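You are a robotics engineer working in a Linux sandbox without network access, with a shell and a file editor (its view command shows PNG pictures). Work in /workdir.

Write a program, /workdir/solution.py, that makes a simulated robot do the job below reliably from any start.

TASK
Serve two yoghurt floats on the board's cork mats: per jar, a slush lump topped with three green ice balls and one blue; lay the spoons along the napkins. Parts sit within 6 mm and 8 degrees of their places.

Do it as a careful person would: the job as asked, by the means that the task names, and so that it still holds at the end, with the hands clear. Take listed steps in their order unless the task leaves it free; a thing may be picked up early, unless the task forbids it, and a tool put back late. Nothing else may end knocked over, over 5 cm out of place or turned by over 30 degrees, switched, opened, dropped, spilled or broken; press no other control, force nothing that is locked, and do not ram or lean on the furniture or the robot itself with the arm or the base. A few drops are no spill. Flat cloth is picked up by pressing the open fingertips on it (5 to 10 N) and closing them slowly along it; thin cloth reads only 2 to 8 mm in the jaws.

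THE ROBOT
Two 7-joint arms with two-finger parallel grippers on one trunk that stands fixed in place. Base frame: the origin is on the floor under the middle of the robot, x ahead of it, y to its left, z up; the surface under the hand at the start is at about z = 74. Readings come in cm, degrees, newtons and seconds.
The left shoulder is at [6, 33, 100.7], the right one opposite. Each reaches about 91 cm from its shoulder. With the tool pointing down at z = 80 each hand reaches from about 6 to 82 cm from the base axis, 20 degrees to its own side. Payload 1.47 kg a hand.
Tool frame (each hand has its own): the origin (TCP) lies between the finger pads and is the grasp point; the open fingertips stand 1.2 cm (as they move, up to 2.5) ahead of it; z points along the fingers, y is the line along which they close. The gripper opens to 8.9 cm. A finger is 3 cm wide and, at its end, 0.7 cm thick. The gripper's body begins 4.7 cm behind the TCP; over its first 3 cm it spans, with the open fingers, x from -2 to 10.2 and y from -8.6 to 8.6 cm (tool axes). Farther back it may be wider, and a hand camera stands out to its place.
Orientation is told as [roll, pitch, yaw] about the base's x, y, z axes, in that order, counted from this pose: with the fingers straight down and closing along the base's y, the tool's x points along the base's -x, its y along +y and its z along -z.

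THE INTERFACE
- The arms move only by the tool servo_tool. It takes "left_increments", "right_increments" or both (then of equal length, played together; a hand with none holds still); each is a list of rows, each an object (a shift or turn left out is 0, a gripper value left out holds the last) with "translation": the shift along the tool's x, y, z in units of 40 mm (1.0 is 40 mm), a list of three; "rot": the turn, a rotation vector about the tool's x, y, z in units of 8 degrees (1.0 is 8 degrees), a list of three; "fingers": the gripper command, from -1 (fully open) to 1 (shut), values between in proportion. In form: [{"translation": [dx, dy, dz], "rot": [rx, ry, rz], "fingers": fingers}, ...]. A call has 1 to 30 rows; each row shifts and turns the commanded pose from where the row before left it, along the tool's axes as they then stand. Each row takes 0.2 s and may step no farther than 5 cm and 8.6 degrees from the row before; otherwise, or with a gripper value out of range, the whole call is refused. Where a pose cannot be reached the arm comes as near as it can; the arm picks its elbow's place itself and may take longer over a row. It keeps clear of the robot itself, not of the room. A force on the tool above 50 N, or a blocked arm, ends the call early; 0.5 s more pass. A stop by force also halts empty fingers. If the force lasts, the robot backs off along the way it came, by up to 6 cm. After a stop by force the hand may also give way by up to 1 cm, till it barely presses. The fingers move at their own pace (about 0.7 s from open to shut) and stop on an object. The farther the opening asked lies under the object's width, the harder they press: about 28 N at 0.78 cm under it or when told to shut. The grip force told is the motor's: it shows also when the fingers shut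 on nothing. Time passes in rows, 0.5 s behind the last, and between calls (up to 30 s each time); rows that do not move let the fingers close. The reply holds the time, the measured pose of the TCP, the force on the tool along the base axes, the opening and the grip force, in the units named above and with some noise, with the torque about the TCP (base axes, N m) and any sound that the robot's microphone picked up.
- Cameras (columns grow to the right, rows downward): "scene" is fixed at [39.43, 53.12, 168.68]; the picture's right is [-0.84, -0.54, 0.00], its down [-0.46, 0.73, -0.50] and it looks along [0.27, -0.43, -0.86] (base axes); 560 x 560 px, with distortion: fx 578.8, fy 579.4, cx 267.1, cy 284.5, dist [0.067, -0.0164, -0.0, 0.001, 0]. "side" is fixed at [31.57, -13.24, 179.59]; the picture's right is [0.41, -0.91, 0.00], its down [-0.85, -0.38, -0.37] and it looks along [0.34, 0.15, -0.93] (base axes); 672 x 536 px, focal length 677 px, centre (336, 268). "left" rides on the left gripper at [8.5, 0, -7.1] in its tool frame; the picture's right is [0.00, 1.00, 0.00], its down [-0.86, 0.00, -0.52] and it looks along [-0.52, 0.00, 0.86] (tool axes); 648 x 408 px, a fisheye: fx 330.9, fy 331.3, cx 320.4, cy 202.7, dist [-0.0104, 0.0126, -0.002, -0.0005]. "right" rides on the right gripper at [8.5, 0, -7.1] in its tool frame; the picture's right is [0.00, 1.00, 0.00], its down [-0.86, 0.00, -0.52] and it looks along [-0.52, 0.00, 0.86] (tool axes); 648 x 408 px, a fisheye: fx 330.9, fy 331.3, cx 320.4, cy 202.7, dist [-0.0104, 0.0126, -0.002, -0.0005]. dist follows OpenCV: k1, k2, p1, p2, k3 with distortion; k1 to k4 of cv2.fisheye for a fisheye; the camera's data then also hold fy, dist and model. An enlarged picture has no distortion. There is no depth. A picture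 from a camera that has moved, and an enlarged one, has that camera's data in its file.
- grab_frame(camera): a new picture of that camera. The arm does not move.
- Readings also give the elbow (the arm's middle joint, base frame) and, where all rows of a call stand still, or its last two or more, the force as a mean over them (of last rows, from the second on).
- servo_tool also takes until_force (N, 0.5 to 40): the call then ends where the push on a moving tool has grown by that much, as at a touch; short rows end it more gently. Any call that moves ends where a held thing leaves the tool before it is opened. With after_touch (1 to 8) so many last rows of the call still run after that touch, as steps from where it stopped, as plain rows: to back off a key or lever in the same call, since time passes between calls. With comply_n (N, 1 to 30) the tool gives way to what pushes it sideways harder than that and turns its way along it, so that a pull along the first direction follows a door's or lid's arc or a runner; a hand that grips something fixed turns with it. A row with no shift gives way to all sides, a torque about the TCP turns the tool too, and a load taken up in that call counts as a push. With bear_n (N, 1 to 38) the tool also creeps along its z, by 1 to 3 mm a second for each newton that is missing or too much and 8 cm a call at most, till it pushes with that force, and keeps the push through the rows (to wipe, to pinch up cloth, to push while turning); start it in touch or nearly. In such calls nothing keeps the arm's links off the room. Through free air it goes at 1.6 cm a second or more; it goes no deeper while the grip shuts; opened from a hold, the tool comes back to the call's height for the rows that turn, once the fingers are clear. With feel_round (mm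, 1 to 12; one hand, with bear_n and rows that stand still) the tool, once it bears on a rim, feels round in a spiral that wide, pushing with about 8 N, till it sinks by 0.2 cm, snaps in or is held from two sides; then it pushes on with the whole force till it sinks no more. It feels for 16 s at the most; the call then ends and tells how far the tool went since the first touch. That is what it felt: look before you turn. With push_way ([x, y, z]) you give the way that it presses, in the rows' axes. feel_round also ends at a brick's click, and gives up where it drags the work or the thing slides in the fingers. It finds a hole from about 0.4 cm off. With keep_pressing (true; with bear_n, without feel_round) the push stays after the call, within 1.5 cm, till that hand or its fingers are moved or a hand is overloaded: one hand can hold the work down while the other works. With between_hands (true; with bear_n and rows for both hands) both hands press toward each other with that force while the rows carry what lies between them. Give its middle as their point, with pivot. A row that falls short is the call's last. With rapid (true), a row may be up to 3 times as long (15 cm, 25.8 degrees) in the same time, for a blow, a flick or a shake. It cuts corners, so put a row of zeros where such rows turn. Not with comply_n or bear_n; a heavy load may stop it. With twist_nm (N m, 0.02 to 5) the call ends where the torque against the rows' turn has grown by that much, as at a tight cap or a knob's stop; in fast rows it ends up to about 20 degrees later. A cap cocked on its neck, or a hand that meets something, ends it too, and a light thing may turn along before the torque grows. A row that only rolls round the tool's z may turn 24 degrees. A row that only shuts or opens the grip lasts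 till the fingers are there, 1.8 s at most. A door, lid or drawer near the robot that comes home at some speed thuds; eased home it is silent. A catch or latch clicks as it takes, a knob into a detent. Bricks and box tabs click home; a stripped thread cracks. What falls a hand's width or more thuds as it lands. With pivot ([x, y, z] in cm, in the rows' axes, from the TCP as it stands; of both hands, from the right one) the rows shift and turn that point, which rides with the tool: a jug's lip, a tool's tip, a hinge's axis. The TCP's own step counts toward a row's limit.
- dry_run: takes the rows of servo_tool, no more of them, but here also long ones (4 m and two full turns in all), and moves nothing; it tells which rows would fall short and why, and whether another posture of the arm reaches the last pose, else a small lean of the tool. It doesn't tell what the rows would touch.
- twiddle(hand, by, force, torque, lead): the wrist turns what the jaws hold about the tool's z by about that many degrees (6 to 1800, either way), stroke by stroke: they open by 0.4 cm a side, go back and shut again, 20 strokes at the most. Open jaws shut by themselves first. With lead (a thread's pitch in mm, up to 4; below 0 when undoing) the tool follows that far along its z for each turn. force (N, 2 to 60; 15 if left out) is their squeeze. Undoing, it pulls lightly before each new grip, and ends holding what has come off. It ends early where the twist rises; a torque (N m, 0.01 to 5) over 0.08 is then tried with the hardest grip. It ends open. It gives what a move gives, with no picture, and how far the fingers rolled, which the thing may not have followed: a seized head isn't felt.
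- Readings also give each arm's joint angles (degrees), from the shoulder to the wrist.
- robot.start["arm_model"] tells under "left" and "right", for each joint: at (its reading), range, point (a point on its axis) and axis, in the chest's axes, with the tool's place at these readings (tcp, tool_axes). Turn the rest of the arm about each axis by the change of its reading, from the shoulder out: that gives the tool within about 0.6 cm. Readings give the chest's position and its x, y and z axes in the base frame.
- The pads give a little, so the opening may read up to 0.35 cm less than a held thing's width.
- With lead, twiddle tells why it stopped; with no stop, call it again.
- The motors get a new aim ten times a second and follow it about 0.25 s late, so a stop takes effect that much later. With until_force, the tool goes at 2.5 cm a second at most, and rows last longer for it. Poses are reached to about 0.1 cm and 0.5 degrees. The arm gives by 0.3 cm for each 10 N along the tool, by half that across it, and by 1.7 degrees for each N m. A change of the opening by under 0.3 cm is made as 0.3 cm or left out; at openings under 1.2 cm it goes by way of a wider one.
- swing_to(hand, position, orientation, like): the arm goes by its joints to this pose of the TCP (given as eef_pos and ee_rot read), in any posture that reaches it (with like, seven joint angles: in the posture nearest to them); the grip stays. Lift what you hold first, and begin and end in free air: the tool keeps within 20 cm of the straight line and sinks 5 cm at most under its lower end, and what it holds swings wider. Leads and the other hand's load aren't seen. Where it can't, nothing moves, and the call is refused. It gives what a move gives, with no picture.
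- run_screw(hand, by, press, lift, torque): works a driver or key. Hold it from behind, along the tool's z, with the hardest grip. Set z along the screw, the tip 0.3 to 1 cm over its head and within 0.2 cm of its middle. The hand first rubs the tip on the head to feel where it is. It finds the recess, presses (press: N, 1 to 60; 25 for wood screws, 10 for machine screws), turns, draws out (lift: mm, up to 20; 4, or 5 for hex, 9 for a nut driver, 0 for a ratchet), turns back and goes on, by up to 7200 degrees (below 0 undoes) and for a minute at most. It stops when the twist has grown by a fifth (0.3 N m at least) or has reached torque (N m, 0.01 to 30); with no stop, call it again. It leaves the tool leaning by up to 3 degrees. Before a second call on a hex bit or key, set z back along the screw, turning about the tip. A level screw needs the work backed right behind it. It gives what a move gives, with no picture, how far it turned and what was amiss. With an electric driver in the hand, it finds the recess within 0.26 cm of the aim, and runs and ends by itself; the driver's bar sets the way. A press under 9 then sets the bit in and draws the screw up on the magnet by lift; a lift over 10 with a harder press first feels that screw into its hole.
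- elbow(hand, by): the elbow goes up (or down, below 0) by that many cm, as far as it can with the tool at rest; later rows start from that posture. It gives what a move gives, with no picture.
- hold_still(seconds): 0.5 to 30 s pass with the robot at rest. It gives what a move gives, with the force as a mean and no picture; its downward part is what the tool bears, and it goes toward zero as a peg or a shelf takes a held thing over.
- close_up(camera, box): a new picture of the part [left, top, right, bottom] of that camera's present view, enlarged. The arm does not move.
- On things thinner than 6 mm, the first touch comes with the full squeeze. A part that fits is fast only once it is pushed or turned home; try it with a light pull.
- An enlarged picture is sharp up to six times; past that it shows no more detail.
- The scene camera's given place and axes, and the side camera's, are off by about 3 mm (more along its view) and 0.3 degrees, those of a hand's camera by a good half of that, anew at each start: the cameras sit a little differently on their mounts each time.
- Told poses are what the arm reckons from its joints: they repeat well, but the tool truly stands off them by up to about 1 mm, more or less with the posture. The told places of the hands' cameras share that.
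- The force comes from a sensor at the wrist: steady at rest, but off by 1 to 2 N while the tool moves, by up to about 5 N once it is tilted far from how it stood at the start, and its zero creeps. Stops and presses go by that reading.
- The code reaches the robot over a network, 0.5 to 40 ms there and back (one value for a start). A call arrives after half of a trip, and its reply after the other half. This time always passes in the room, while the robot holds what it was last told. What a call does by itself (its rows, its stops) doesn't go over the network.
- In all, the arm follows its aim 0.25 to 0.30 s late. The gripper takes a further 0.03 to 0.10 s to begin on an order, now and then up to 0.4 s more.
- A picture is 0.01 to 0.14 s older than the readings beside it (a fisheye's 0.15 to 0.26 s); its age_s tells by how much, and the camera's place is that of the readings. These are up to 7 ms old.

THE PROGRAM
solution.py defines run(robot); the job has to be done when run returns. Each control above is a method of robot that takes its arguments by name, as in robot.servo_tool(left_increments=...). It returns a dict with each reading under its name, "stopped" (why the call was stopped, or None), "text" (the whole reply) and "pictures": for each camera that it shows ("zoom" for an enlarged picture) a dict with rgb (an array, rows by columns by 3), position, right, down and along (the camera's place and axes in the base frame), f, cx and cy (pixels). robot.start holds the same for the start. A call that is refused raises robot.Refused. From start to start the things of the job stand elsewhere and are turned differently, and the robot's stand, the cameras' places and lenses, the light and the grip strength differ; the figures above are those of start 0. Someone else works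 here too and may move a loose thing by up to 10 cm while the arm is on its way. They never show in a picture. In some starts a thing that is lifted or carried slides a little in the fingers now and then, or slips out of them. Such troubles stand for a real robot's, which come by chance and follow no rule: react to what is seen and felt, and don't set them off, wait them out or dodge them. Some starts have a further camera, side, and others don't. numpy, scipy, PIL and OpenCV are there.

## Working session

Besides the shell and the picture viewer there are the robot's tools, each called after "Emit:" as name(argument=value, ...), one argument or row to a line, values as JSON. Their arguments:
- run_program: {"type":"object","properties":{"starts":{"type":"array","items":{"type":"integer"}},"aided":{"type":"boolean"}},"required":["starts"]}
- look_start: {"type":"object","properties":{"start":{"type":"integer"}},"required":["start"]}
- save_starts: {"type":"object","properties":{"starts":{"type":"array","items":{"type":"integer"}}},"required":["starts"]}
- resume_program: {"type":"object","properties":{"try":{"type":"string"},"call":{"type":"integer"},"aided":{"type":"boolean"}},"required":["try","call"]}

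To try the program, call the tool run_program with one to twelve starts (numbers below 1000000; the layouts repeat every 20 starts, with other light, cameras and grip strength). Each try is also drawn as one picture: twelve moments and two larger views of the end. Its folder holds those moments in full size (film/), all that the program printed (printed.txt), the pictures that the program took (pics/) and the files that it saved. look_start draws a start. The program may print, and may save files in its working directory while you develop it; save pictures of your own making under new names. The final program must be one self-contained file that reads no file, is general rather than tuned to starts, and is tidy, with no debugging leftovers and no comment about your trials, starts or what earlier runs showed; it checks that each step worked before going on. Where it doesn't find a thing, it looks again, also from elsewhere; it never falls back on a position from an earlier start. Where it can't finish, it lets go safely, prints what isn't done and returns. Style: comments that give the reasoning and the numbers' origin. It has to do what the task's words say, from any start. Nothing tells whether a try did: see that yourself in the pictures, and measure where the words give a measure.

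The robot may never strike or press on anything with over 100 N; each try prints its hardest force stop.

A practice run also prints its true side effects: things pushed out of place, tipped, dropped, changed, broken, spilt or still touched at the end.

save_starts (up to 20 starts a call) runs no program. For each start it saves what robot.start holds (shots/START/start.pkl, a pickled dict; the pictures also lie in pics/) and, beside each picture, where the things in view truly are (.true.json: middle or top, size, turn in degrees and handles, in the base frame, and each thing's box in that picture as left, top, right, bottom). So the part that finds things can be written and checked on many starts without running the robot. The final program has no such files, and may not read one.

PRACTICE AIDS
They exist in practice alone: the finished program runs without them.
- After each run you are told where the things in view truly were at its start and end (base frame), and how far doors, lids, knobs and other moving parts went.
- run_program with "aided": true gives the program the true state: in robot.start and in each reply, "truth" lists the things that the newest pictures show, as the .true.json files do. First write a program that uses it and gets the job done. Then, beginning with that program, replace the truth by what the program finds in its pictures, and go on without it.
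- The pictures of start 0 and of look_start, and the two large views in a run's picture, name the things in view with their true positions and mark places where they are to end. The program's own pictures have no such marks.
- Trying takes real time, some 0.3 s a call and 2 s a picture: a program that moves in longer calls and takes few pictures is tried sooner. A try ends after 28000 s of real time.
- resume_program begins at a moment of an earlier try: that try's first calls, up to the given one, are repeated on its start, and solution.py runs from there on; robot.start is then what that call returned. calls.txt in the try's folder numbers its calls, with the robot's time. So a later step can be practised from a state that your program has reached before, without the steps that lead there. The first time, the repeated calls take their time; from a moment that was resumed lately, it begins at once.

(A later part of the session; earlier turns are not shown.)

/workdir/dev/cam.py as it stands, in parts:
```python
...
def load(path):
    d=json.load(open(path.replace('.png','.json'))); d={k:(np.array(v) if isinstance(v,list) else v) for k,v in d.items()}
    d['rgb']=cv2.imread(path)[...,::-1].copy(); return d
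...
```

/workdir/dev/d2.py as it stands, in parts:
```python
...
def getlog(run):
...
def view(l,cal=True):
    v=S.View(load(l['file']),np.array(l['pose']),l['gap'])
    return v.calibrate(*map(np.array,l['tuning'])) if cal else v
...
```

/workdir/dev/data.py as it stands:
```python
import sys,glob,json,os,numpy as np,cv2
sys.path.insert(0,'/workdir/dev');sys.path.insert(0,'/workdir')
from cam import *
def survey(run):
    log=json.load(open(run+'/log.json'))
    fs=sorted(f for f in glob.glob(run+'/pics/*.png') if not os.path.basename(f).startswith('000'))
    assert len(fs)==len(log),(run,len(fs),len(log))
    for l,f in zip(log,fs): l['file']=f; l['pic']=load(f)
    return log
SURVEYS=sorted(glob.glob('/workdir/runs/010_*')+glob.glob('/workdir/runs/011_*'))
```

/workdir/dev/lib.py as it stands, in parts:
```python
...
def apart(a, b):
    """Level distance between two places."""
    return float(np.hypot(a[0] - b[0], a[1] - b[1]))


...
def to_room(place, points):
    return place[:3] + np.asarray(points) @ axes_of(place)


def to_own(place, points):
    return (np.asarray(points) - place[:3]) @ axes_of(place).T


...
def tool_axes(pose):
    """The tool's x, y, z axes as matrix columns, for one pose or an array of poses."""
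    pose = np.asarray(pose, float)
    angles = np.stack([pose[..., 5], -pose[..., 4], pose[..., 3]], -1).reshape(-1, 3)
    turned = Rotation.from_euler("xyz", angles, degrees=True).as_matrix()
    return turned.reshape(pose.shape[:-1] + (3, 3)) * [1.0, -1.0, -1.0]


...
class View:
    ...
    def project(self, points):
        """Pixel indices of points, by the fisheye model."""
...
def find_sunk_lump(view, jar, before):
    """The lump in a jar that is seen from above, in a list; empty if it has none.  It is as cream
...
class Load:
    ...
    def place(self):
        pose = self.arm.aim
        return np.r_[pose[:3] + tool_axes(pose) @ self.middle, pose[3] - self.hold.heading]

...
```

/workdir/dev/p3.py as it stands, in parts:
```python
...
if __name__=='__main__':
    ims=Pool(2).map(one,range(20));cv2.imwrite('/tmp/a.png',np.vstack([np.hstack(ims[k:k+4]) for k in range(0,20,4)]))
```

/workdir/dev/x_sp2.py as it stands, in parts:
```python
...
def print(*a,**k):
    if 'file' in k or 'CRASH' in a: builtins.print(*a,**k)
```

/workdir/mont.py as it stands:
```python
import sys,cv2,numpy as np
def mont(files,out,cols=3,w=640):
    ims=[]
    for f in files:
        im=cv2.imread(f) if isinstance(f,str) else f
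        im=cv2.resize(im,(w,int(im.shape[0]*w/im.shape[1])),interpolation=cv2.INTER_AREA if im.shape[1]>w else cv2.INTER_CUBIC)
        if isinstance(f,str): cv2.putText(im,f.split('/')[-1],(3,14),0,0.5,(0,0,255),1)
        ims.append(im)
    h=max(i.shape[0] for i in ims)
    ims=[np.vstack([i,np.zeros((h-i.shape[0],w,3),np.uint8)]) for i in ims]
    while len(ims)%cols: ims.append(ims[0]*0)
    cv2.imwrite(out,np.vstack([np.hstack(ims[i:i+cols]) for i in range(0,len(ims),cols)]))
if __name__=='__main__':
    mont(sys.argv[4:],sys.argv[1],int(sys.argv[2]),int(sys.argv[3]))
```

View /tmp/l910.png

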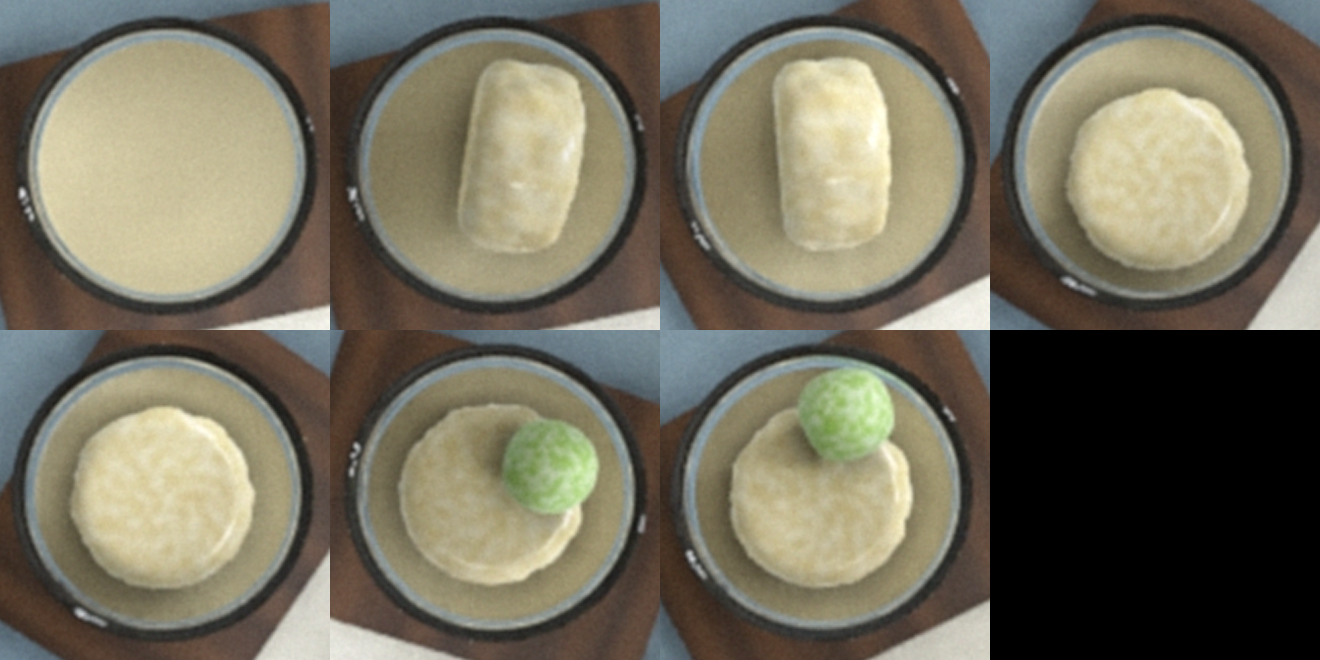

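View /tmp/l937.png

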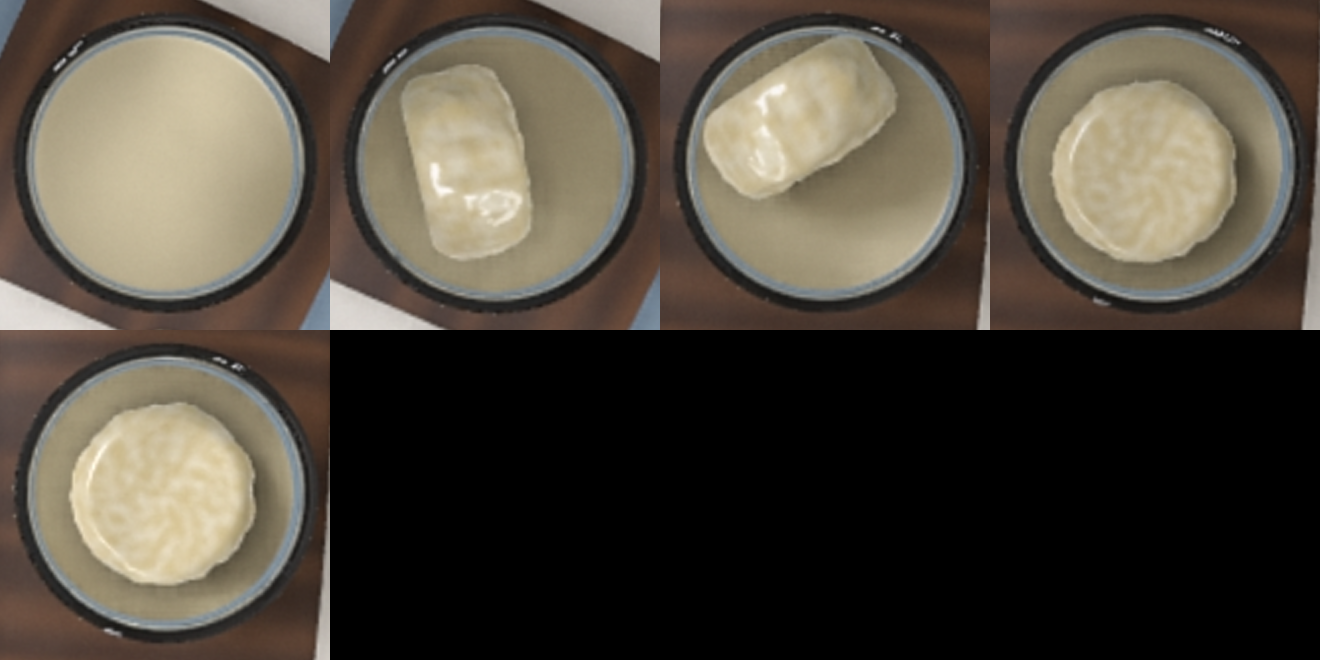

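```bash
cd /workdir/dev; cat > l2.py <<'E'
from d2 import *
import re
rows=[]
for run in sorted(glob.glob('/workdir/runs/0[2-4]*')):
    if not os.path.exists(run+'/log.json'): continue
    try: log=json.load(open(run+'/log.json'))
    except Exception as e: continue
    seq={}
    for k,l in enumerate(log):
        if not l.get('truth') or 'look_into' not in l['by']: continue
        js=[t for t in l['truth'] if 'jar' in t['name']];ts=[t for t in l['truth'] if 'lump' in t['name']]
        if not js or not ts: continue
        eye=np.array(l['pose'][:3])+S.tool_axes(l['pose'])@S.CAMERA
        j=min(js,key=lambda t:S.apart(t['centre'],eye));t=min(ts,key=lambda t:S.apart(t['centre'],j['centre']))
        if S.apart(t['centre'],j['centre'])>2.5: continue
        key=tuple(np.round(np.array(j['centre'][:2])/6))
        s=seq.setdefault(key,[])
        if not s or abs(s[-1][1]-t['tilt'])>3: s.append((k+1,t['tilt'],t['yaw']))
    for s in seq.values(): rows.append((os.path.basename(run),s))
import collections
c=collections.Counter();b=collections.Counter()
for r,s in rows:
    c[r[:3]]+=1
    if s[0][1]>5 or len(s)>1: print(r,s);b[r[:3]]+=1
print({k:(b[k],c[k]) for k in c})
E
python3 l2.py; cat t_right.py | head -50; cat x_right.py | head -60
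```

```text
022_start169 [(20, 42, -161.0), (21, 0, -154.0)]
022_start169 [(26, 94, -25.0)]
027_start169 [(10, 94, -25.0)]
028_start169 [(12, 94, -25.0), (17, 66, -68.0), (64, 60, -77.0), (139, 56, -77.0)]
029_start169 [(12, 94, -25.0), (17, 180, 50.0)]
031_start169 [(12, 94, -25.0)]
035_start169 [(12, 94, -25.0), (18, 180, 48.0)]
037_start106 [(27, 96, 15.0), (29, 55, -52.0), (30, 0, -59.0)]
037_start169 [(22, 96, 111.0), (25, 54, -176.0), (28, 50, 177.0), (29, 0, -176.0)]
037_start169 [(33, 90, -176.0), (34, 84, -157.0), (37, 56, -97.0), (40, 52, -95.0), (42, 0, -93.0)]
037_start295 [(22, 46, -72.0), (23, 37, -77.0), (24, 0, -66.0)]
037_start421 [(22, 66, -123.0), (24, 54, -127.0), (29, 48, -131.0), (30, 0, -142.0)]
044_start169 [(27, 84, 162.0), (34, 67, -164.0), (40, 63, -164.0), (41, 84, 162.0), (42, 55, -164.0), (43, 51, -162.0), (44, 0, -154.0)]
044_start484 [(27, 96, 164.0), (39, 180, 108.0)]
044_start526 [(33, 90, -40.0), (48, 54, -79.0), (51, 40, -83.0), (52, 0, -93.0)]
044_start568 [(27, 84, 164.0), (29, 0, -134.0)]
044_start611 [(36, 90, -52.0), (37, 123, -28.0), (38, 180, -13.0)]
046_start826 [(26, 53, -92.0), (27, 0, -76.0)]
046_start889 [(26, 63, -155.0), (38, 56, -151.0), (39, 0, -136.0)]
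046_start910 [(22, 96, 138.0), (24, 180, 94.0)]
046_start937 [(27, 96, -141.0), (29, 180, -162.0)]
{'021': (0, 4), '022': (2, 14), '027': (1, 1), '028': (1, 2), '029': (1, 2), '031': (1, 2), '035': (1, 2), '037': (5, 23), '044': (5, 24), '046': (4, 24)}
import json,sys,glob,re
for run in sorted(glob.glob(f'/workdir/runs/{sys.argv[1]}_*')):
    L=json.load(open(run+'/log.json'));last=None
    for line in open(run+'/notes.txt'):
        if re.search('stock|stroke|topple|TROUBLE|Error',line):
            m=re.match(r'\[(\d+)',line);ex=''
            if 'stock' in line:
                l=L[int(m[1])-1]
                ex=[(t['centre'],t['tilt']) for t in l['truth'] if t['name']=='slush lump' and abs(t['centre'][1]-l['pose'][1])<9]
            print(line.strip()[:170].replace('np.float64',''),ex)

def run(robot):
    j = DevJob(robot); j.strokes = 12
    try:
        j.clear_hands(); j.survey(); j.review()
    except Exception:
        traceback.print_exc(file=NOTES); print('CRASH', traceback.format_exc()[-300:])
    json.dump(LOG, open('log.json', 'w'))
```

```bash
cd /workdir; ls -t dev | head -80 | tr '\n' ' '; echo; for f in dev/x_drop*.py dev/x_lean.py dev/t_ldrop.py; do echo "== $f"; cat $f; done; ls runs | awk -F_ '{print $1}' | uniq -c | tr '\n' ' '
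```

```text
l2.py l1.py lib.py p3.py s1.py x_sp2.py f1.py b2.py b1.py p2.py p1.py r3.py r2.py r1.py t10.py show.py d2.py t8.py t9.py x_flip.py t5.py t7.py t6.py x_roll.py t4.py t3.py t2.py x_spoon.py inject.py ev.py t1.py x_drop2.py x_right.py x_lean.py t_right.py t_sunk.py t_edge3.py t_edge2.py t_edge.py wrap.py t_s148.py x_fall.py x_dent.py x_drop.py t_flip.py t_ldrop.py t_tilt.py t_cal2.py t_cal.py t_board.py t.py rep.sh t_plan.py t_stroke.py ed.py drops.py x2.py x1.py t_find.py t_relay.py t_shape.py t_sp.py t_reg.py t_top.py t_col.py data.py survey_run.py lib0.py cam.py 
== dev/x_drop.py

# experiment: drop a lump on the table from the jar's depth, in several ways
def run(robot):
    job=DevJob(robot);job.clear_hands();job.survey();room=job.room
    styles=[16.,24.,32.,40.,48.]
    lump=room.loose('lump')[0]
    P=np.array(list(itertools.product(np.arange(36.,70.,2),np.arange(-40.,41.,2),[TABLE])))
    c=room.clearance(P,(TABLE,lump))*room.area[cells(P)]-0.1*np.abs(P[:,1])
    spot=Goal(np.r_[P[c.argmax()][:2],TABLE+1.3,0.])
    job.note('spot',spot.place,c.max())
    for n in range(30):
        lean=styles[n%5]
        try:
            plan=plan_move(room,job.arms,[lump],spot);arm=plan.arm
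            job.take(plan)
            p=job.put_pose(spot)
            pose=pose_with(spot.place[:3]+[0,0,4.8],job.load.middle,p[3],p[4]+(lean if p[4]+lean<50 else -lean))
            job.travel(arm,shifted(pose,[0,0,1.]));arm.move(pose);arm.trim(pose)
            def truth():
                d=robot.grab_frame(camera=arm.hand);T=[t for t in d['truth'] if t['name']=='slush lump']
                return min(T,key=lambda t:apart(t['centre'],spot.place))
            a=truth();g=arm.gap
            job.load=None;arm.grip(5.6);arm.move(shifted(arm.aim,[0,0,3.]));arm.move(arm.aim*[1,1,1,1,0,1]+[0,0,3,0,10,0])
            b=truth();e=np.subtract(b['centre'],a['centre'])
            job.note('DROP',lean,'gap',g,'tilt0',a['tilt'],'fwd',e@unit(pose[3]),'side',e@unit(pose[3]+90),'dz',e[2],'tilt',b['tilt'],'dyaw',wrap(b['yaw']-a['yaw']))
            lump.place=np.r_[b['centre'],0.]
            if 20<b['tilt']<160:
                rest=[t for t in room.loose('lump') if t is not lump]
                if not rest: break
                lump.served=True;lump=rest[0];spot.place[1]+=8
        except (Trouble,robot.Refused) as t:
            job.clear_hands();job.survey()
            if not room.loose('lump'): break
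            lump=min(room.loose('lump'),key=lambda t:apart(t.place,spot.place))
== dev/x_drop2.py

# experiment: steep drops on the table from the jar's depth
_holds=holds
def holds(kind):
    if kind!='lump': return _holds(kind)
    end=tip(4.9);tilt=-16.;axes=tool_axes([0,0,0,0,tilt,0]);s=abs(np.sin(np.radians(tilt)))
    middle=np.array([0,0,end])-np.array([0,0,0.5*PAD*s-0.1])@axes
    return [Hold(middle,h,tilt,0.,0.,tilt) for h in HEADINGS]
def run(robot):
    job=DevJob(robot);job.clear_hands();job.survey();room=job.room
    styles=[50.,56.,62.,68.]
    lump=min(room.loose('lump'),key=lambda t:t.place[0])
    P=np.array(list(itertools.product(np.arange(44.,62.,2),np.arange(-40.,41.,2),[TABLE])))
    c=room.clearance(P,(TABLE,lump))*room.area[cells(P)]-0.05*np.abs(P[:,1])
    spot=Goal(np.r_[P[c.argmax()][:2],TABLE+1.3,0.])
    job.note('spot',spot.place,c.max())
    for n in range(28):
        lean=styles[n%4]
        try:
            plan=plan_move(room,job.arms,[lump],spot);arm=plan.arm
            job.make_ready(arm);job.take(plan)
            p=job.put_pose(spot)
            pose=pose_with(spot.place[:3]+[0,0,5.2],job.load.middle,p[3],p[4]+lean)
            job.travel(arm,shifted(pose,[0,0,1.]));arm.move(pose);arm.trim(pose)
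            def truth():
                T=[t for c in (arm.hand,'scene') for t in robot.grab_frame(camera=c)['truth'] if t['name']=='slush lump']
                return min(T,key=lambda t:apart(t['centre'],spot.place))
            a=truth();g=arm.gap
            job.load=None;arm.grip(6.6);arm.move(shifted(arm.aim,[0,0,3.]));arm.move(arm.aim*[1,1,1,1,0,1]+[0,0,3,0,10,0])
            b=truth();e=np.subtract(b['centre'],a['centre'])
            job.note('DROP',lean,'gap',g,'tilt0',a['tilt'],'fwd',e@unit(pose[3]),'side',e@unit(pose[3]+90),'dz',e[2],'tilt',b['tilt'],'dyaw',wrap(b['yaw']-a['yaw']))
            lump.place=np.r_[b['centre'],0.]
            if b['tilt']>20:
                rest=[t for t in room.loose('lump') if t is not lump]
                if not rest: break
                lump.served=True;lump=rest[0];spot.place[1]+=8
        except (Trouble,robot.Refused,AttributeError) as t:
            job.clear_hands();job.survey()
            if not room.loose('lump'): break
            lump=min(room.loose('lump'),key=lambda t:apart(t.place,spot.place))
== dev/x_lean.py

def run(robot):
    link = Link(robot); arm = Arm(link, "right")
    before = Thing("lump", np.array([0,0,0,231.]), True, 90.)
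    def state():
        nonlocal before
        arm.rise(90.0); arm.move(pose_with(np.array([60.9,-6.8,99.]), CAMERA, 60., 16.), gap=OPEN); arm.settle()
        d = robot.grab_frame(camera="right"); tr = d["truth"]
        g = lambda n: [t for t in tr if t['name']==n and t['centre'][1]<0][0]
        J, L = g('glass jar'), g('slush lump')
        v = View(d["pictures"]["right"], arm.aim, arm.gap).calibrate(np.zeros(3), np.zeros(2))
        before = (find_sunk_lump(v, np.array(J['centre']), before) or [before])[0]
        print('   jar', J['centre'], 'lump', np.array(L['centre'])-J['centre'], 'tilt', L['tilt'], 'seen', before.place[3].round(), before.tilt)
        return np.array(J['centre']), np.array(L['centre']), L['tilt']
    J, L, t = state()
    for tilt, reach, force in VARIANTS:
        if t < 5 or t > 170: break
        arm.grip(0.0)
        h = wrap(before.place[3] + 180.0); d = unit(h); side = (L - J) * [1,1,0] - ((L - J) @ d) * d
        start = (L - J) @ d
        edge = np.array([PAD, 0, tip(0.0)])
        at = lambda r, z: pose_with(np.r_[(J + r*d + side)[:2], z], edge, h, tilt)
        arm.move(raised(at(start, 84.2)), at(start, 84.2), step=2.0)
        met = arm.feel(at(start, 82.0), 1.5, 0.07); out = []
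        a0 = arm.aim.copy()
        def peek():
            F = np.array(arm.read("contact_force")); p = carried(arm.aim[None], edge[None])[0,0]
            L = [t for t in robot.grab_frame(camera="scene")["truth"] + robot.grab_frame(camera="right")["truth"] if t['name']=='slush lump' and t['centre'][1]<0][0]
            return 'r%.2f z%.2f H%.1f N%.1f s%.1f t%d' % ((p-J)@d, p[2], F@d, F[2], (L['centre']-J)@d, L['tilt'])
        out.append(peek())
        for part in range(4):
            way = np.linspace(arm.aim, shifted(arm.aim, (reach-start)/4*d), 9)[1:]
            st = arm.play(list(way), bear_n=force); arm.sync(); out.append(peek())
        arm.feel(shifted(arm.aim, -1.5*UP), 2.5, 0.1); out.append(peek())
        print(tilt, round(start,2), reach, force, met, *out, sep=' | ')
        J, L, t = state()
VARIANTS = [(-8., 2.55, 2.0), (-8., 2.55, 2.0), (-24., 2.2, 3.0)]
== dev/t_ldrop.py
from d2 import *
import re
for run in sorted(glob.glob('/workdir/runs/01[5-9]_*')+glob.glob('/workdir/runs/0[2-9]*')) if len(sys.argv)<2 else sys.argv[1:]:
    try: log=json.load(open(run+'/log.json'))
    except Exception: continue
    for i,l in enumerate(log[:-1]):
        if l.get('load') and l['load'][0]=='lump' and 'put_in_jar' in l['by'] and l['truth']:
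            h=[t for t in l['truth'] if t['name']=='slush lump' and t['centre'][2]>84]
            n=log[i+1];J=truths(n,'jar')
            if not J or not h: continue
            J=min(J,key=lambda j:S.apart(j,l['pose']))
            t=[t for t in n['truth'] if t['name']=='slush lump' and S.apart(t['centre'],J)<3]
            if not t: print(run[-12:],'lost');continue
            e=np.array(t[0]['centre'])-J[:3];hd=l['pose'][3]
            print(run[-12:],'inhand tilt',h[0]['tilt'],'pose tilt',round(l['pose'][4]),'mid',np.round(l['load'][1],2),'yaw-head',round(S.wrap(h[0]['yaw']-hd)),'| fwd %.2f side %.2f z %.1f tilt %d'%(e@S.unit(hd),e@S.unit(hd+90),e[2],t[0]['tilt']),'dyaw',round(S.wrap(t[0]['yaw']-h[0]['yaw'])))
      1 002       1 003       1 004       1 005       1 006       1 009       2 010       8 011       2 012       1 013       3 014       1 015       4 016       1 017       1 018       1 019       2 020       2 021       8 022       3 023       4 024       4 025       4 026       1 027       1 028       1 029       1 030       1 031       1 032       1 033       1 034       1 035       4 036      12 037      12 038       1 039       1 040       1 041       1 042       1 043      12 044      12 045      12 046 
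```

```bash
cd /workdir/dev; python3 t_ldrop.py $(ls -d ../runs/0{16,22,37,44,46}_*) | cut -c1-170; for r in 023 024 025 026 036; do echo == $r; grep -h DROP ../runs/${r}_*/notes.txt | wc -l; done
```

```text
s/016_start0 inhand tilt 11 pose tilt 16 mid [-0.14 -0.    2.47] yaw-head -62 | fwd 0.91 side -0.17 z 0.1 tilt 0 dyaw 14
s/016_start0 inhand tilt 8 pose tilt 16 mid [-0.03 -0.    2.33] yaw-head -79 | fwd -0.88 side 0.18 z 0.1 tilt 0 dyaw 2
s/016_start1 inhand tilt 16 pose tilt 16 mid [-0.   -0.    2.22] yaw-head -122 | fwd 0.79 side -0.62 z 0.1 tilt 0 dyaw 24
s/016_start1 inhand tilt 16 pose tilt 16 mid [-0.04  0.    2.25] yaw-head -94 | fwd 0.39 side -0.47 z 0.1 tilt 0 dyaw -2
s/016_start2 inhand tilt 0 pose tilt 16 mid [-0.04  0.    2.37] yaw-head -1 | fwd 0.53 side 0.07 z 0.1 tilt 0 dyaw 15
s/016_start2 inhand tilt 16 pose tilt 16 mid [-0.08  0.    2.19] yaw-head -77 | fwd 0.44 side 0.83 z 0.1 tilt 0 dyaw -10
s/016_start4 inhand tilt 16 pose tilt 16 mid [-0.01 -0.    2.23] yaw-head -127 | fwd 0.69 side -0.41 z 0.1 tilt 0 dyaw -5
s/016_start4 inhand tilt 8 pose tilt 16 mid [-0.05  0.    2.26] yaw-head -98 | fwd -0.03 side -0.94 z 0.1 tilt 0 dyaw -14
022_start106 inhand tilt 17 pose tilt 16 mid [0.06 0.   2.17] yaw-head -55 | fwd 0.85 side 0.56 z 0.1 tilt 0 dyaw 1
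022_start106 inhand tilt 16 pose tilt 16 mid [-0.   -0.    2.22] yaw-head -41 | fwd 0.65 side -0.32 z 0.1 tilt 1 dyaw -1
022_start127 inhand tilt 16 pose tilt 16 mid [0.01 0.   2.24] yaw-head -50 | fwd -0.11 side 0.80 z 0.1 tilt 0 dyaw -3
022_start127 inhand tilt 16 pose tilt 16 mid [ 0.01 -0.    2.21] yaw-head -95 | fwd -0.04 side -0.14 z 0.1 tilt 0 dyaw -11
022_start148 inhand tilt 16 pose tilt 16 mid [0.06 0.   2.23] yaw-head -131 | fwd 0.33 side -0.97 z 0.1 tilt 0 dyaw 6
022_start148 inhand tilt 16 pose tilt 16 mid [ 0.02 -0.    2.22] yaw-head -101 | fwd 0.14 side 0.14 z 0.1 tilt 0 dyaw -2
022_start169 inhand tilt 16 pose tilt 16 mid [0.02 0.   2.22] yaw-head -139 | fwd -0.24 side 1.02 z 1.1 tilt 42 dyaw 8
022_start169 inhand tilt 16 pose tilt 16 mid [ 0.03 -0.    2.23] yaw-head -109 | fwd -0.88 side 0.53 z 1.2 tilt 94 dyaw 114
022_start211 inhand tilt 19 pose tilt 16 mid [-0.01  0.    2.19] yaw-head -43 | fwd 0.50 side -0.10 z 0.1 tilt 0 dyaw 1
022_start211 inhand tilt 16 pose tilt 16 mid [-0.03  0.    2.16] yaw-head -76 | fwd -0.27 side -0.90 z 0.1 tilt 0 dyaw 3
022_start232 inhand tilt 16 pose tilt 16 mid [0.   0.   2.26] yaw-head -48 | fwd -0.73 side 0.42 z 0.1 tilt 0 dyaw 24
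022_start232 inhand tilt 16 pose tilt 16 mid [-0.1  -0.    2.23] yaw-head -92 | fwd 0.00 side 0.00 z 0.1 tilt 0 dyaw -1
022_start253 inhand tilt 16 pose tilt 16 mid [0.03 0.   2.17] yaw-head -47 | fwd -0.54 side 0.48 z 0.1 tilt 0 dyaw 4
022_start253 inhand tilt 16 pose tilt 16 mid [ 0.04 -0.    2.18] yaw-head -77 | fwd 0.60 side -0.23 z 0.1 tilt 0 dyaw 4
037_start106 inhand tilt 16 pose tilt 16 mid [-0.09  0.    2.31] yaw-head -56 | fwd 0.28 side -0.00 z 0.1 tilt 0 dyaw -23
037_start106 inhand tilt 16 pose tilt 16 mid [-0.06  0.    2.16] yaw-head -41 | fwd 0.11 side -0.40 z 1.2 tilt 96 dyaw 86
037_start148 inhand tilt 16 pose tilt 16 mid [ 0.02 -0.    2.25] yaw-head -137 | fwd 0.45 side 0.03 z 0.1 tilt 0 dyaw -16
037_start148 inhand tilt 16 pose tilt 16 mid [-0.09  0.    2.22] yaw-head -102 | fwd -0.57 side 0.28 z 0.1 tilt 0 dyaw 1
037_start169 inhand tilt 16 pose tilt 16 mid [-0.01  0.    2.21] yaw-head -124 | fwd 0.22 side 0.82 z 1.2 tilt 96 dyaw -95
037_start169 inhand tilt 16 pose tilt 16 mid [-0.09 -0.    2.17] yaw-head -109 | fwd -0.99 side 0.12 z 1.3 tilt 90 dyaw -37
037_start190 inhand tilt 16 pose tilt 16 mid [-0.03 -0.    2.24] yaw-head -133 | fwd 0.17 side 0.91 z 0.1 tilt 0 dyaw 0
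037_start190 inhand tilt 16 pose tilt 16 mid [-0.01  0.    2.24] yaw-head -89 | fwd -0.12 side -0.99 z 0.1 tilt 0 dyaw -2
037_start274 inhand tilt 16 pose tilt 16 mid [0.06 0.   2.2 ] yaw-head -53 | fwd 0.76 side 0.67 z 0.1 tilt 0 dyaw -24
037_start274 inhand tilt 16 pose tilt 16 mid [ 0.04 -0.    2.2 ] yaw-head -82 | fwd -0.19 side 0.12 z 0.1 tilt 0 dyaw 4
037_start295 inhand tilt 16 pose tilt 16 mid [-0.06  0.    2.22] yaw-head -48 | fwd -0.91 side 0.17 z 1.1 tilt 46 dyaw 6
037_start295 inhand tilt 16 pose tilt 16 mid [-0.05 -0.    2.21] yaw-head -91 | fwd 0.04 side 0.14 z 0.1 tilt 0 dyaw -2
037_start316 inhand tilt 7 pose tilt 16 mid [-0.05  0.    2.31] yaw-head -134 | fwd -0.86 side 0.08 z 0.1 tilt 0 dyaw -11
037_start316 inhand tilt 16 pose tilt 16 mid [-0.01 -0.    2.18] yaw-head -115 | fwd -0.30 side 0.34 z 0.1 tilt 0 dyaw 3
037_start337 inhand tilt 8 pose tilt 16 mid [-0.04 -0.    2.29] yaw-head -37 | fwd 0.14 side 0.71 z 0.1 tilt 0 dyaw -13
037_start337 lost
037_start358 inhand tilt 16 pose tilt 16 mid [-0.   -0.    2.21] yaw-head -56 | fwd 0.43 side 0.32 z 0.1 tilt 0 dyaw -1
037_start358 inhand tilt 16 pose tilt 16 mid [ 0.03 -0.    2.2 ] yaw-head -100 | fwd 0.21 side 0.24 z 0.1 tilt 0 dyaw -1
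037_start379 lost
037_start379 lost
037_start379 inhand tilt 16 pose tilt 16 mid [-0.03 -0.    2.18] yaw-head 121 | fwd 0.89 side 0.52 z 0.1 tilt 0 dyaw -3
037_start379 inhand tilt 16 pose tilt 16 mid [-0.05  0.    2.24] yaw-head -81 | fwd 0.99 side -0.43 z 0.1 tilt 0 dyaw -8
037_start400 inhand tilt 8 pose tilt 16 mid [-0.13  0.    2.53] yaw-head -64 | fwd 0.10 side -0.98 z 0.1 tilt 0 dyaw 9
037_start400 inhand tilt 8 pose tilt 16 mid [-0.07 -0.    2.29] yaw-head -79 | fwd 0.48 side 0.13 z 0.1 tilt 0 dyaw 3
037_start421 inhand tilt 16 pose tilt 16 mid [0.08 0.   2.15] yaw-head -122 | fwd 1.17 side -0.11 z 1.3 tilt 66 dyaw 14
037_start421 inhand tilt 16 pose tilt 16 mid [ 0.   -0.    2.24] yaw-head -93 | fwd -0.30 side -0.29 z 0.1 tilt 0 dyaw -4
044_start169 inhand tilt 16 pose tilt 16 mid [-0.07  0.    2.24] yaw-head -123 | fwd -0.66 side -0.26 z 0.1 tilt 0 dyaw 6
044_start169 inhand tilt 16 pose tilt 16 mid [-0.06  0.    2.24] yaw-head -109 | fwd 0.15 side 1.35 z 1.2 tilt 84 dyaw -59
044_start337 inhand tilt 16 pose tilt 16 mid [-0.06  0.    2.24] yaw-head -37 | fwd 0.00 side 0.00 z 0.1 tilt 0 dyaw -5
044_start337 inhand tilt 9 pose tilt 16 mid [-0.08  0.    2.3 ] yaw-head -110 | fwd -0.13 side 0.77 z 0.1 tilt 0 dyaw -4
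044_start442 inhand tilt 0 pose tilt 16 mid [-0.06  0.    2.4 ] yaw-head -2 | fwd 0.05 side -0.09 z 0.1 tilt 0 dyaw 5
044_start442 inhand tilt 16 pose tilt 16 mid [-0.06  0.    2.15] yaw-head -77 | fwd 0.15 side -0.26 z 0.1 tilt 0 dyaw -13
044_start463 inhand tilt 16 pose tilt 16 mid [-0.02  0.    2.11] yaw-head -51 | fwd -0.07 side 1.02 z 0.1 tilt 0 dyaw 0
044_start463 inhand tilt 17 pose tilt 16 mid [-0.04  0.    2.14] yaw-head -95 | fwd 0.26 side -0.66 z 0.1 tilt 0 dyaw -24
044_start484 inhand tilt 16 pose tilt 16 mid [0.04 0.   2.22] yaw-head -126 | fwd 0.30 side -0.52 z 0.1 tilt 0 dyaw -18
044_start484 inhand tilt 8 pose tilt 16 mid [0.07 0.   2.26] yaw-head -98 | fwd 0.81 side 0.00 z 1.2 tilt 96 dyaw -68
044_start505 inhand tilt 16 pose tilt 16 mid [0.02 0.   2.18] yaw-head -125 | fwd -0.19 side -0.05 z 0.1 tilt 0 dyaw 4
044_start505 inhand tilt 16 pose tilt 16 mid [-0.03  0.    2.16] yaw-head -95 | fwd 0.00 side 0.00 z 0.1 tilt 0 dyaw -7
044_start526 inhand tilt 16 pose tilt 16 mid [0.   0.   2.13] yaw-head -41 | fwd -0.35 side -0.78 z 1.3 tilt 90 dyaw 46
044_start526 inhand tilt 16 pose tilt 16 mid [0.02 0.   2.22] yaw-head -55 | fwd 0.77 side 0.67 z 0.1 tilt 0 dyaw -63
044_start547 inhand tilt 24 pose tilt 24 mid [-0.07  0.    2.23] yaw-head -99 | fwd -0.00 side 0.30 z 0.1 tilt 0 dyaw 75
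044_start547 inhand tilt 16 pose tilt 16 mid [-0.03  0.    2.24] yaw-head -98 | fwd -0.42 side -0.48 z 0.1 tilt 0 dyaw -9
044_start568 inhand tilt 16 pose tilt 16 mid [-0.03  0.    2.24] yaw-head -131 | fwd 0.57 side -0.59 z 0.1 tilt 0 dyaw 17
044_start568 inhand tilt 16 pose tilt 16 mid [-0.   0.   2.2] yaw-head -102 | fwd -0.35 side 0.64 z 1.2 tilt 84 dyaw -49
044_start590 inhand tilt 16 pose tilt 16 mid [-0.01  0.    2.22] yaw-head -133 | fwd 0.67 side 0.04 z 0.1 tilt 0 dyaw -9
044_start590 inhand tilt 16 pose tilt 16 mid [-0.01  0.    2.17] yaw-head -89 | fwd 0.22 side 0.01 z 0.1 tilt 0 dyaw 2
044_start611 inhand tilt 16 pose tilt 16 mid [-0.03  0.    2.17] yaw-head -81 | fwd 0.60 side 0.20 z 1.3 tilt 90 dyaw 29
044_start611 inhand tilt 16 pose tilt 16 mid [-0.03  0.    2.18] yaw-head -75 | fwd 0.24 side -0.87 z 0.1 tilt 0 dyaw 14
044_start632 inhand tilt 16 pose tilt 16 mid [-0.05  0.    2.19] yaw-head -48 | fwd -0.21 side 0.77 z 0.1 tilt 0 dyaw 4
044_start632 inhand tilt 16 pose tilt 16 mid [-0.03  0.    2.21] yaw-head -92 | fwd -0.15 side 1.07 z 0.1 tilt 0 dyaw -1
046_start700 inhand tilt 8 pose tilt 16 mid [-0.18  0.    2.51] yaw-head -64 | fwd 0.41 side -0.92 z 0.1 tilt 0 dyaw 13
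046_start700 inhand tilt 8 pose tilt 16 mid [-0.03  0.    2.25] yaw-head -80 | fwd -0.37 side 0.21 z 0.1 tilt 0 dyaw 10
046_start721 inhand tilt 16 pose tilt 16 mid [-0.    0.    2.18] yaw-head -122 | fwd -0.33 side -0.30 z 0.1 tilt 0 dyaw 4
046_start721 inhand tilt 16 pose tilt 16 mid [-0.04  0.    2.21] yaw-head -94 | fwd -0.26 side -0.15 z 0.1 tilt 0 dyaw -3
046_start742 inhand tilt 0 pose tilt 16 mid [-0.06  0.    2.41] yaw-head -2 | fwd 0.87 side -0.30 z 0.1 tilt 0 dyaw -5
046_start742 inhand tilt 16 pose tilt 16 mid [-0.    0.    2.21] yaw-head -78 | fwd -0.86 side 0.08 z 0.1 tilt 0 dyaw 2
046_start763 inhand tilt 16 pose tilt 16 mid [-0.03  0.    2.22] yaw-head -51 | fwd -0.28 side 0.65 z 0.1 tilt 0 dyaw -3
046_start763 inhand tilt 16 pose tilt 16 mid [-0.03  0.    2.19] yaw-head -94 | fwd 0.41 side -0.11 z 0.1 tilt 0 dyaw -4
046_start784 inhand tilt 16 pose tilt 16 mid [-0.02  0.    2.22] yaw-head -127 | fwd -0.04 side -0.14 z 0.1 tilt 0 dyaw 0
046_start784 inhand tilt 8 pose tilt 16 mid [-0.02  0.    2.25] yaw-head -98 | fwd 0.82 side -0.23 z 0.1 tilt 0 dyaw 3
046_start805 inhand tilt 16 pose tilt 16 mid [-0.01  0.    2.12] yaw-head -125 | fwd 0.24 side 0.27 z 0.1 tilt 0 dyaw 4
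046_start805 inhand tilt 16 pose tilt 16 mid [-0.05  0.    2.23] yaw-head -95 | fwd -0.56 side 0.37 z 0.1 tilt 0 dyaw -4
046_start826 inhand tilt 16 pose tilt 16 mid [-0.02  0.    2.2 ] yaw-head -41 | fwd 0.00 side 0.00 z 0.1 tilt 0 dyaw 0
046_start826 inhand tilt 16 pose tilt 16 mid [-0.04  0.    2.2 ] yaw-head -56 | fwd 0.49 side 0.75 z 1.2 tilt 53 dyaw -6
046_start847 inhand tilt 16 pose tilt 16 mid [-0.11  0.    2.1 ] yaw-head -123 | fwd -0.36 side -0.20 z 0.1 tilt 0 dyaw 6
046_start847 inhand tilt 16 pose tilt 16 mid [-0.01  0.    2.25] yaw-head -80 | fwd 0.74 side 0.31 z 0.1 tilt 0 dyaw 10
046_start868 inhand tilt 16 pose tilt 16 mid [-0.03  0.    2.18] yaw-head -131 | fwd 0.73 side -0.27 z 0.1 tilt 0 dyaw -3
046_start868 inhand tilt 16 pose tilt 16 mid [-0.02  0.    2.18] yaw-head -101 | fwd -1.13 side 0.00 z 0.1 tilt 0 dyaw 2
046_start889 inhand tilt 16 pose tilt 16 mid [0.06 0.   2.16] yaw-head -124 | fwd 0.10 side -0.17 z 0.1 tilt 0 dyaw 10
046_start889 inhand tilt 16 pose tilt 16 mid [0.01 0.   2.18] yaw-head -109 | fwd -0.19 side 0.93 z 1.2 tilt 63 dyaw -16
046_start910 inhand tilt 16 pose tilt 16 mid [-0.01  0.    2.19] yaw-head -133 | fwd 0.21 side -0.57 z 1.2 tilt 96 dyaw -59
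046_start910 inhand tilt 16 pose tilt 16 mid [-0.07  0.    2.23] yaw-head -89 | fwd -0.24 side 0.21 z 0.1 tilt 0 dyaw 8
046_start937 inhand tilt 16 pose tilt 16 mid [-0.06  0.    2.25] yaw-head -38 | fwd -0.42 side 0.00 z 0.1 tilt 0 dyaw -74
046_start937 inhand tilt 8 pose tilt 16 mid [-0.04  0.    2.26] yaw-head -111 | fwd 0.00 side 0.81 z 1.2 tilt 96 dyaw -60
== 023
47
== 024
65
== 025
0
== 026
0
== 036
24
```

```bash
cd /workdir; for r in 023 024 036; do echo == $r; grep -h DROP runs/${r}_*/notes.txt | sed 's/.*DROP //' | awk '{k=$1; n[k]++; s[k]=s[k] sprintf(" (%.1f,%.1f%s)",$7,$9,($13>5?",T"$13:""))} END{for(k in n) print k, n[k], s[k]}' | sort; done; ls runs/023_*/ | head -20; grep -n "styles" runs/023_*/*.py runs/024_*/*.py 2>/dev/null | head
```

```text
== 023
A 8  (-0.5,-0.1) (0.1,0.6) (-4.7,0.9) (-0.1,-0.7) (-0.5,-0.8) (4.9,-0.2) (1.0,-0.3) (0.8,0.6)
B 10  (-0.6,-0.1) (0.2,0.4) (1.4,0.1) (-0.9,2.0) (-2.3,5.2) (0.6,0.1) (0.3,5.0) (1.1,1.0) (1.6,-2.0) (-1.3,-2.6)
C 11  (0.0,0.0) (4.6,-0.2) (-0.1,0.4) (0.0,0.0) (0.2,1.6) (0.7,-4.1) (0.8,-1.2) (-0.0,-1.1) (0.9,4.6,T96) (-0.3,-0.7) (-0.4,6.0,T180)
D 9  (1.4,-0.4) (0.1,-6.1) (0.7,-1.1) (0.5,0.2) (0.6,-1.2) (-0.1,-1.4) (-0.1,-1.3) (-3.7,3.5) (-1.8,6.8,T180)
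E 9  (2.4,-0.7) (0.0,0.0) (-5.2,0.1) (4.5,0.5) (0.6,-0.3) (-1.9,-4.0) (-0.3,0.1) (-2.8,0.1) (2.5,-0.7,T84)
== 024
16.0 20  (2.2,0.6) (8.5,-1.6) (3.2,-0.1) (9.1,-3.2,T180) (1.5,0.2) (1.3,-0.2) (2.1,-1.4) (4.3,-0.2,T96) (5.7,6.3,T180) (8.1,-0.2,T180) (3.9,2.4) (1.1,0.4) (5.2,2.3) (1.7,0.1) (6.5,0.1) (8.7,7.3,T180) (0.3,-0.2) (9.3,0.1,T180) (6.8,1.0) (1.0,0.9,T96)
24.0 17  (8.0,-4.6,T180) (9.2,3.1,T180) (10.3,3.2,T180) (4.7,1.5,T180) (7.6,-1.3,T180) (8.3,1.2,T180) (8.7,7.3) (9.3,0.1,T180) (9.8,-0.1,T180) (7.9,0.1,T180) (7.2,-2.4,T180) (10.3,-1.3,T180) (5.5,-0.1,T180) (7.7,-0.9,T180) (6.5,-2.4,T180) (11.6,-1.1,T180) (-5.7,-4.1,T96)
32.0 16  (14.2,4.8,T166) (8.9,4.9) (9.5,-5.6) (9.5,1.6) (7.8,-5.7) (9.1,0.3) (9.8,4.5) (8.1,-2.6,T180) (7.7,4.6) (4.2,7.8) (8.3,4.8) (6.0,4.8) (8.7,1.5) (11.3,9.0) (10.3,1.0) (8.5,3.2)
40.0 6  (0.7,-0.3) (10.1,-1.9,T180) (0.6,-0.0) (1.0,0.8) (9.4,0.7) (10.2,-0.7,T180)
48.0 6  (3.9,-2.5) (3.0,0.6,T180) (5.2,0.1) (2.0,-0.2) (4.7,-0.1) (6.2,0.6,T180)
== 036
50.0 6  (3.0,0.1) (2.4,-0.2) (0.7,0.3) (8.9,0.3,T180) (1.9,-0.5) (3.2,0.5)
56.0 7  (3.8,1.0) (7.2,7.5) (2.8,-0.4) (4.3,1.8) (3.6,0.7) (4.8,-0.0) (2.9,-1.8)
62.0 6  (3.9,-0.2) (4.0,-0.0) (2.8,-0.3) (2.1,0.2) (6.2,-1.2) (4.4,-1.8)
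68.0 5  (3.6,-1.4) (2.8,-0.9) (4.4,0.1) (5.3,0.5) (4.8,6.6,T180)
runs/023_start106/:
calls.txt
film
film.png
notes.txt
pics
printed.txt
solution.py

runs/023_start127/:
calls.txt
film
film.png
notes.txt
pics
printed.txt
solution.py

runs/023_start169/:
calls.txt
runs/023_start106/solution.py:1819:    styles=[('A',5.6,0.0),('B',8.9,0.0),('C',5.1,0.0),('D',5.6,-0.7),('E',5.6,0.45)]
runs/023_start106/solution.py:1824:        name,loose,up=styles[n%5]
runs/023_start127/solution.py:1819:    styles=[('A',5.6,0.0),('B',8.9,0.0),('C',5.1,0.0),('D',5.6,-0.7),('E',5.6,0.45)]
runs/023_start127/solution.py:1824:        name,loose,up=styles[n%5]
runs/023_start169/solution.py:1819:    styles=[('A',5.6,0.0),('B',8.9,0.0),('C',5.1,0.0),('D',5.6,-0.7),('E',5.6,0.45)]
runs/023_start169/solution.py:1824:        name,loose,up=styles[n%5]
runs/024_start106/solution.py:1819:    styles=[16.,24.,32.,40.,48.]
runs/024_start106/solution.py:1826:        lean=styles[n%5]
runs/024_start127/solution.py:1819:    styles=[16.,24.,32.,40.,48.]
runs/024_start127/solution.py:1826:        lean=styles[n%5]
```

```bash
cd /workdir/dev; cat > l3.py <<'E'
from d2 import *
cases=[('037_start106',27,0),('037_start169',22,0),('037_start169',33,0),('044_start169',27,0),('044_start526',33,0),('044_start568',27,0),('044_start484',27,1),('044_start611',36,1),('046_start910',22,1),('046_start937',27,1),('035_start169',12,1),('046_start910',30,2)]
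ims=[]
for run,k,bad in cases:
    log=getlog(run);l=log[k-1];v=view(l)
    js=[t for t in l['truth'] if 'jar' in t['name']];j=np.array(min(js,key=lambda t:S.apart(t['centre'],v.eye))['centre'])
    t=min([t for t in l['truth'] if 'lump' in t['name']],key=lambda t:S.apart(t['centre'],j))
    r=S.find_sunk_lump(v,np.r_[j,0],None);a,L=S.find_sunk_lump.last
    g=np.linspace(-3.2,3.2,320);u,w=np.meshgrid(g,-g)
    P=S.to_room(L.place,np.stack([u,w,0*u+0.5],-1));px=v.project(P)
    im=cv2.remap(np.asarray(v.picture['rgb'])[...,::-1].copy(),px,None,cv2.INTER_CUBIC)
    im=np.clip((im.astype(float)-np.percentile(im,25))*1.8+100,0,255).astype(np.uint8)
    cv2.putText(im,f"{run[:3]}{run[9:]} T{t['tilt']} {'ok BAD flat'.split()[bad]}",(3,14),0,.5,(0,0,255),1);ims.append(im)
    print(run,k,t['tilt'],t['yaw'],'fit',round(a,2),(L.place[:3]-j),L.place[3].round(),L.tilt,'eye',S.to_own(L.place,v.eye))
cv2.imwrite('/tmp/a.png',np.vstack([np.hstack(ims[i:i+4]) for i in (0,4,8)]))
E
python3 l3.py
```

```text
037_start106 27 96 15.0 fit 0.87 [-0.17 -0.35  1.29] 269.0 90.0 eye [-0.23  0.12 17.29]
037_start169 22 96 111.0 fit 0.7 [0.96 0.88 1.3 ] 217.0 68.0 eye [ 1.33  0.02 17.65]
037_start169 33 90 -176.0 fit 0.83 [-0.79  0.61  1.27] 273.0 90.0 eye [ 0.46  0.55 17.66]
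044_start169 27 84 162.0 fit 0.6 [0.85 1.17 1.29] 240.0 90.0 eye [ 1.42 -0.2  17.62]
044_start526 33 90 -40.0 fit 0.73 [-0.89 -0.37  1.28] 49.0 95.0 eye [ 0.92 -0.39 17.94]
044_start568 27 84 164.0 fit 0.8 [0.21 0.64 1.29] 238.0 90.0 eye [ 0.62  0.34 17.71]
044_start484 27 96 164.0 fit 0.8 [ 0.7  -0.21  1.27] 88.0 90.0 eye [ 0.14  0.65 18.15]
044_start611 36 90 -52.0 fit 0.82 [0.63 0.18 1.29] 39.0 90.0 eye [-0.43  0.21 17.64]
046_start910 22 96 138.0 fit 0.87 [-0.17 -0.69  1.32] 230.0 90.0 eye [-0.51 -0.54 17.44]
046_start937 27 96 -141.0 fit 0.9 [-0.21  0.63  1.28] 312.0 90.0 eye [ 0.36 -0.21 17.51]
035_start169 12 94 -25.0 fit 0.83 [-0.48  0.72  1.29] 232.0 90.0 eye [ 0.39  0.87 17.87]
046_start910 30 0 -111.0 fit 1.0 [-0.03 -0.05  0.15] 0.0 0.0 eye [-0.16 -0.03 18.55]
```

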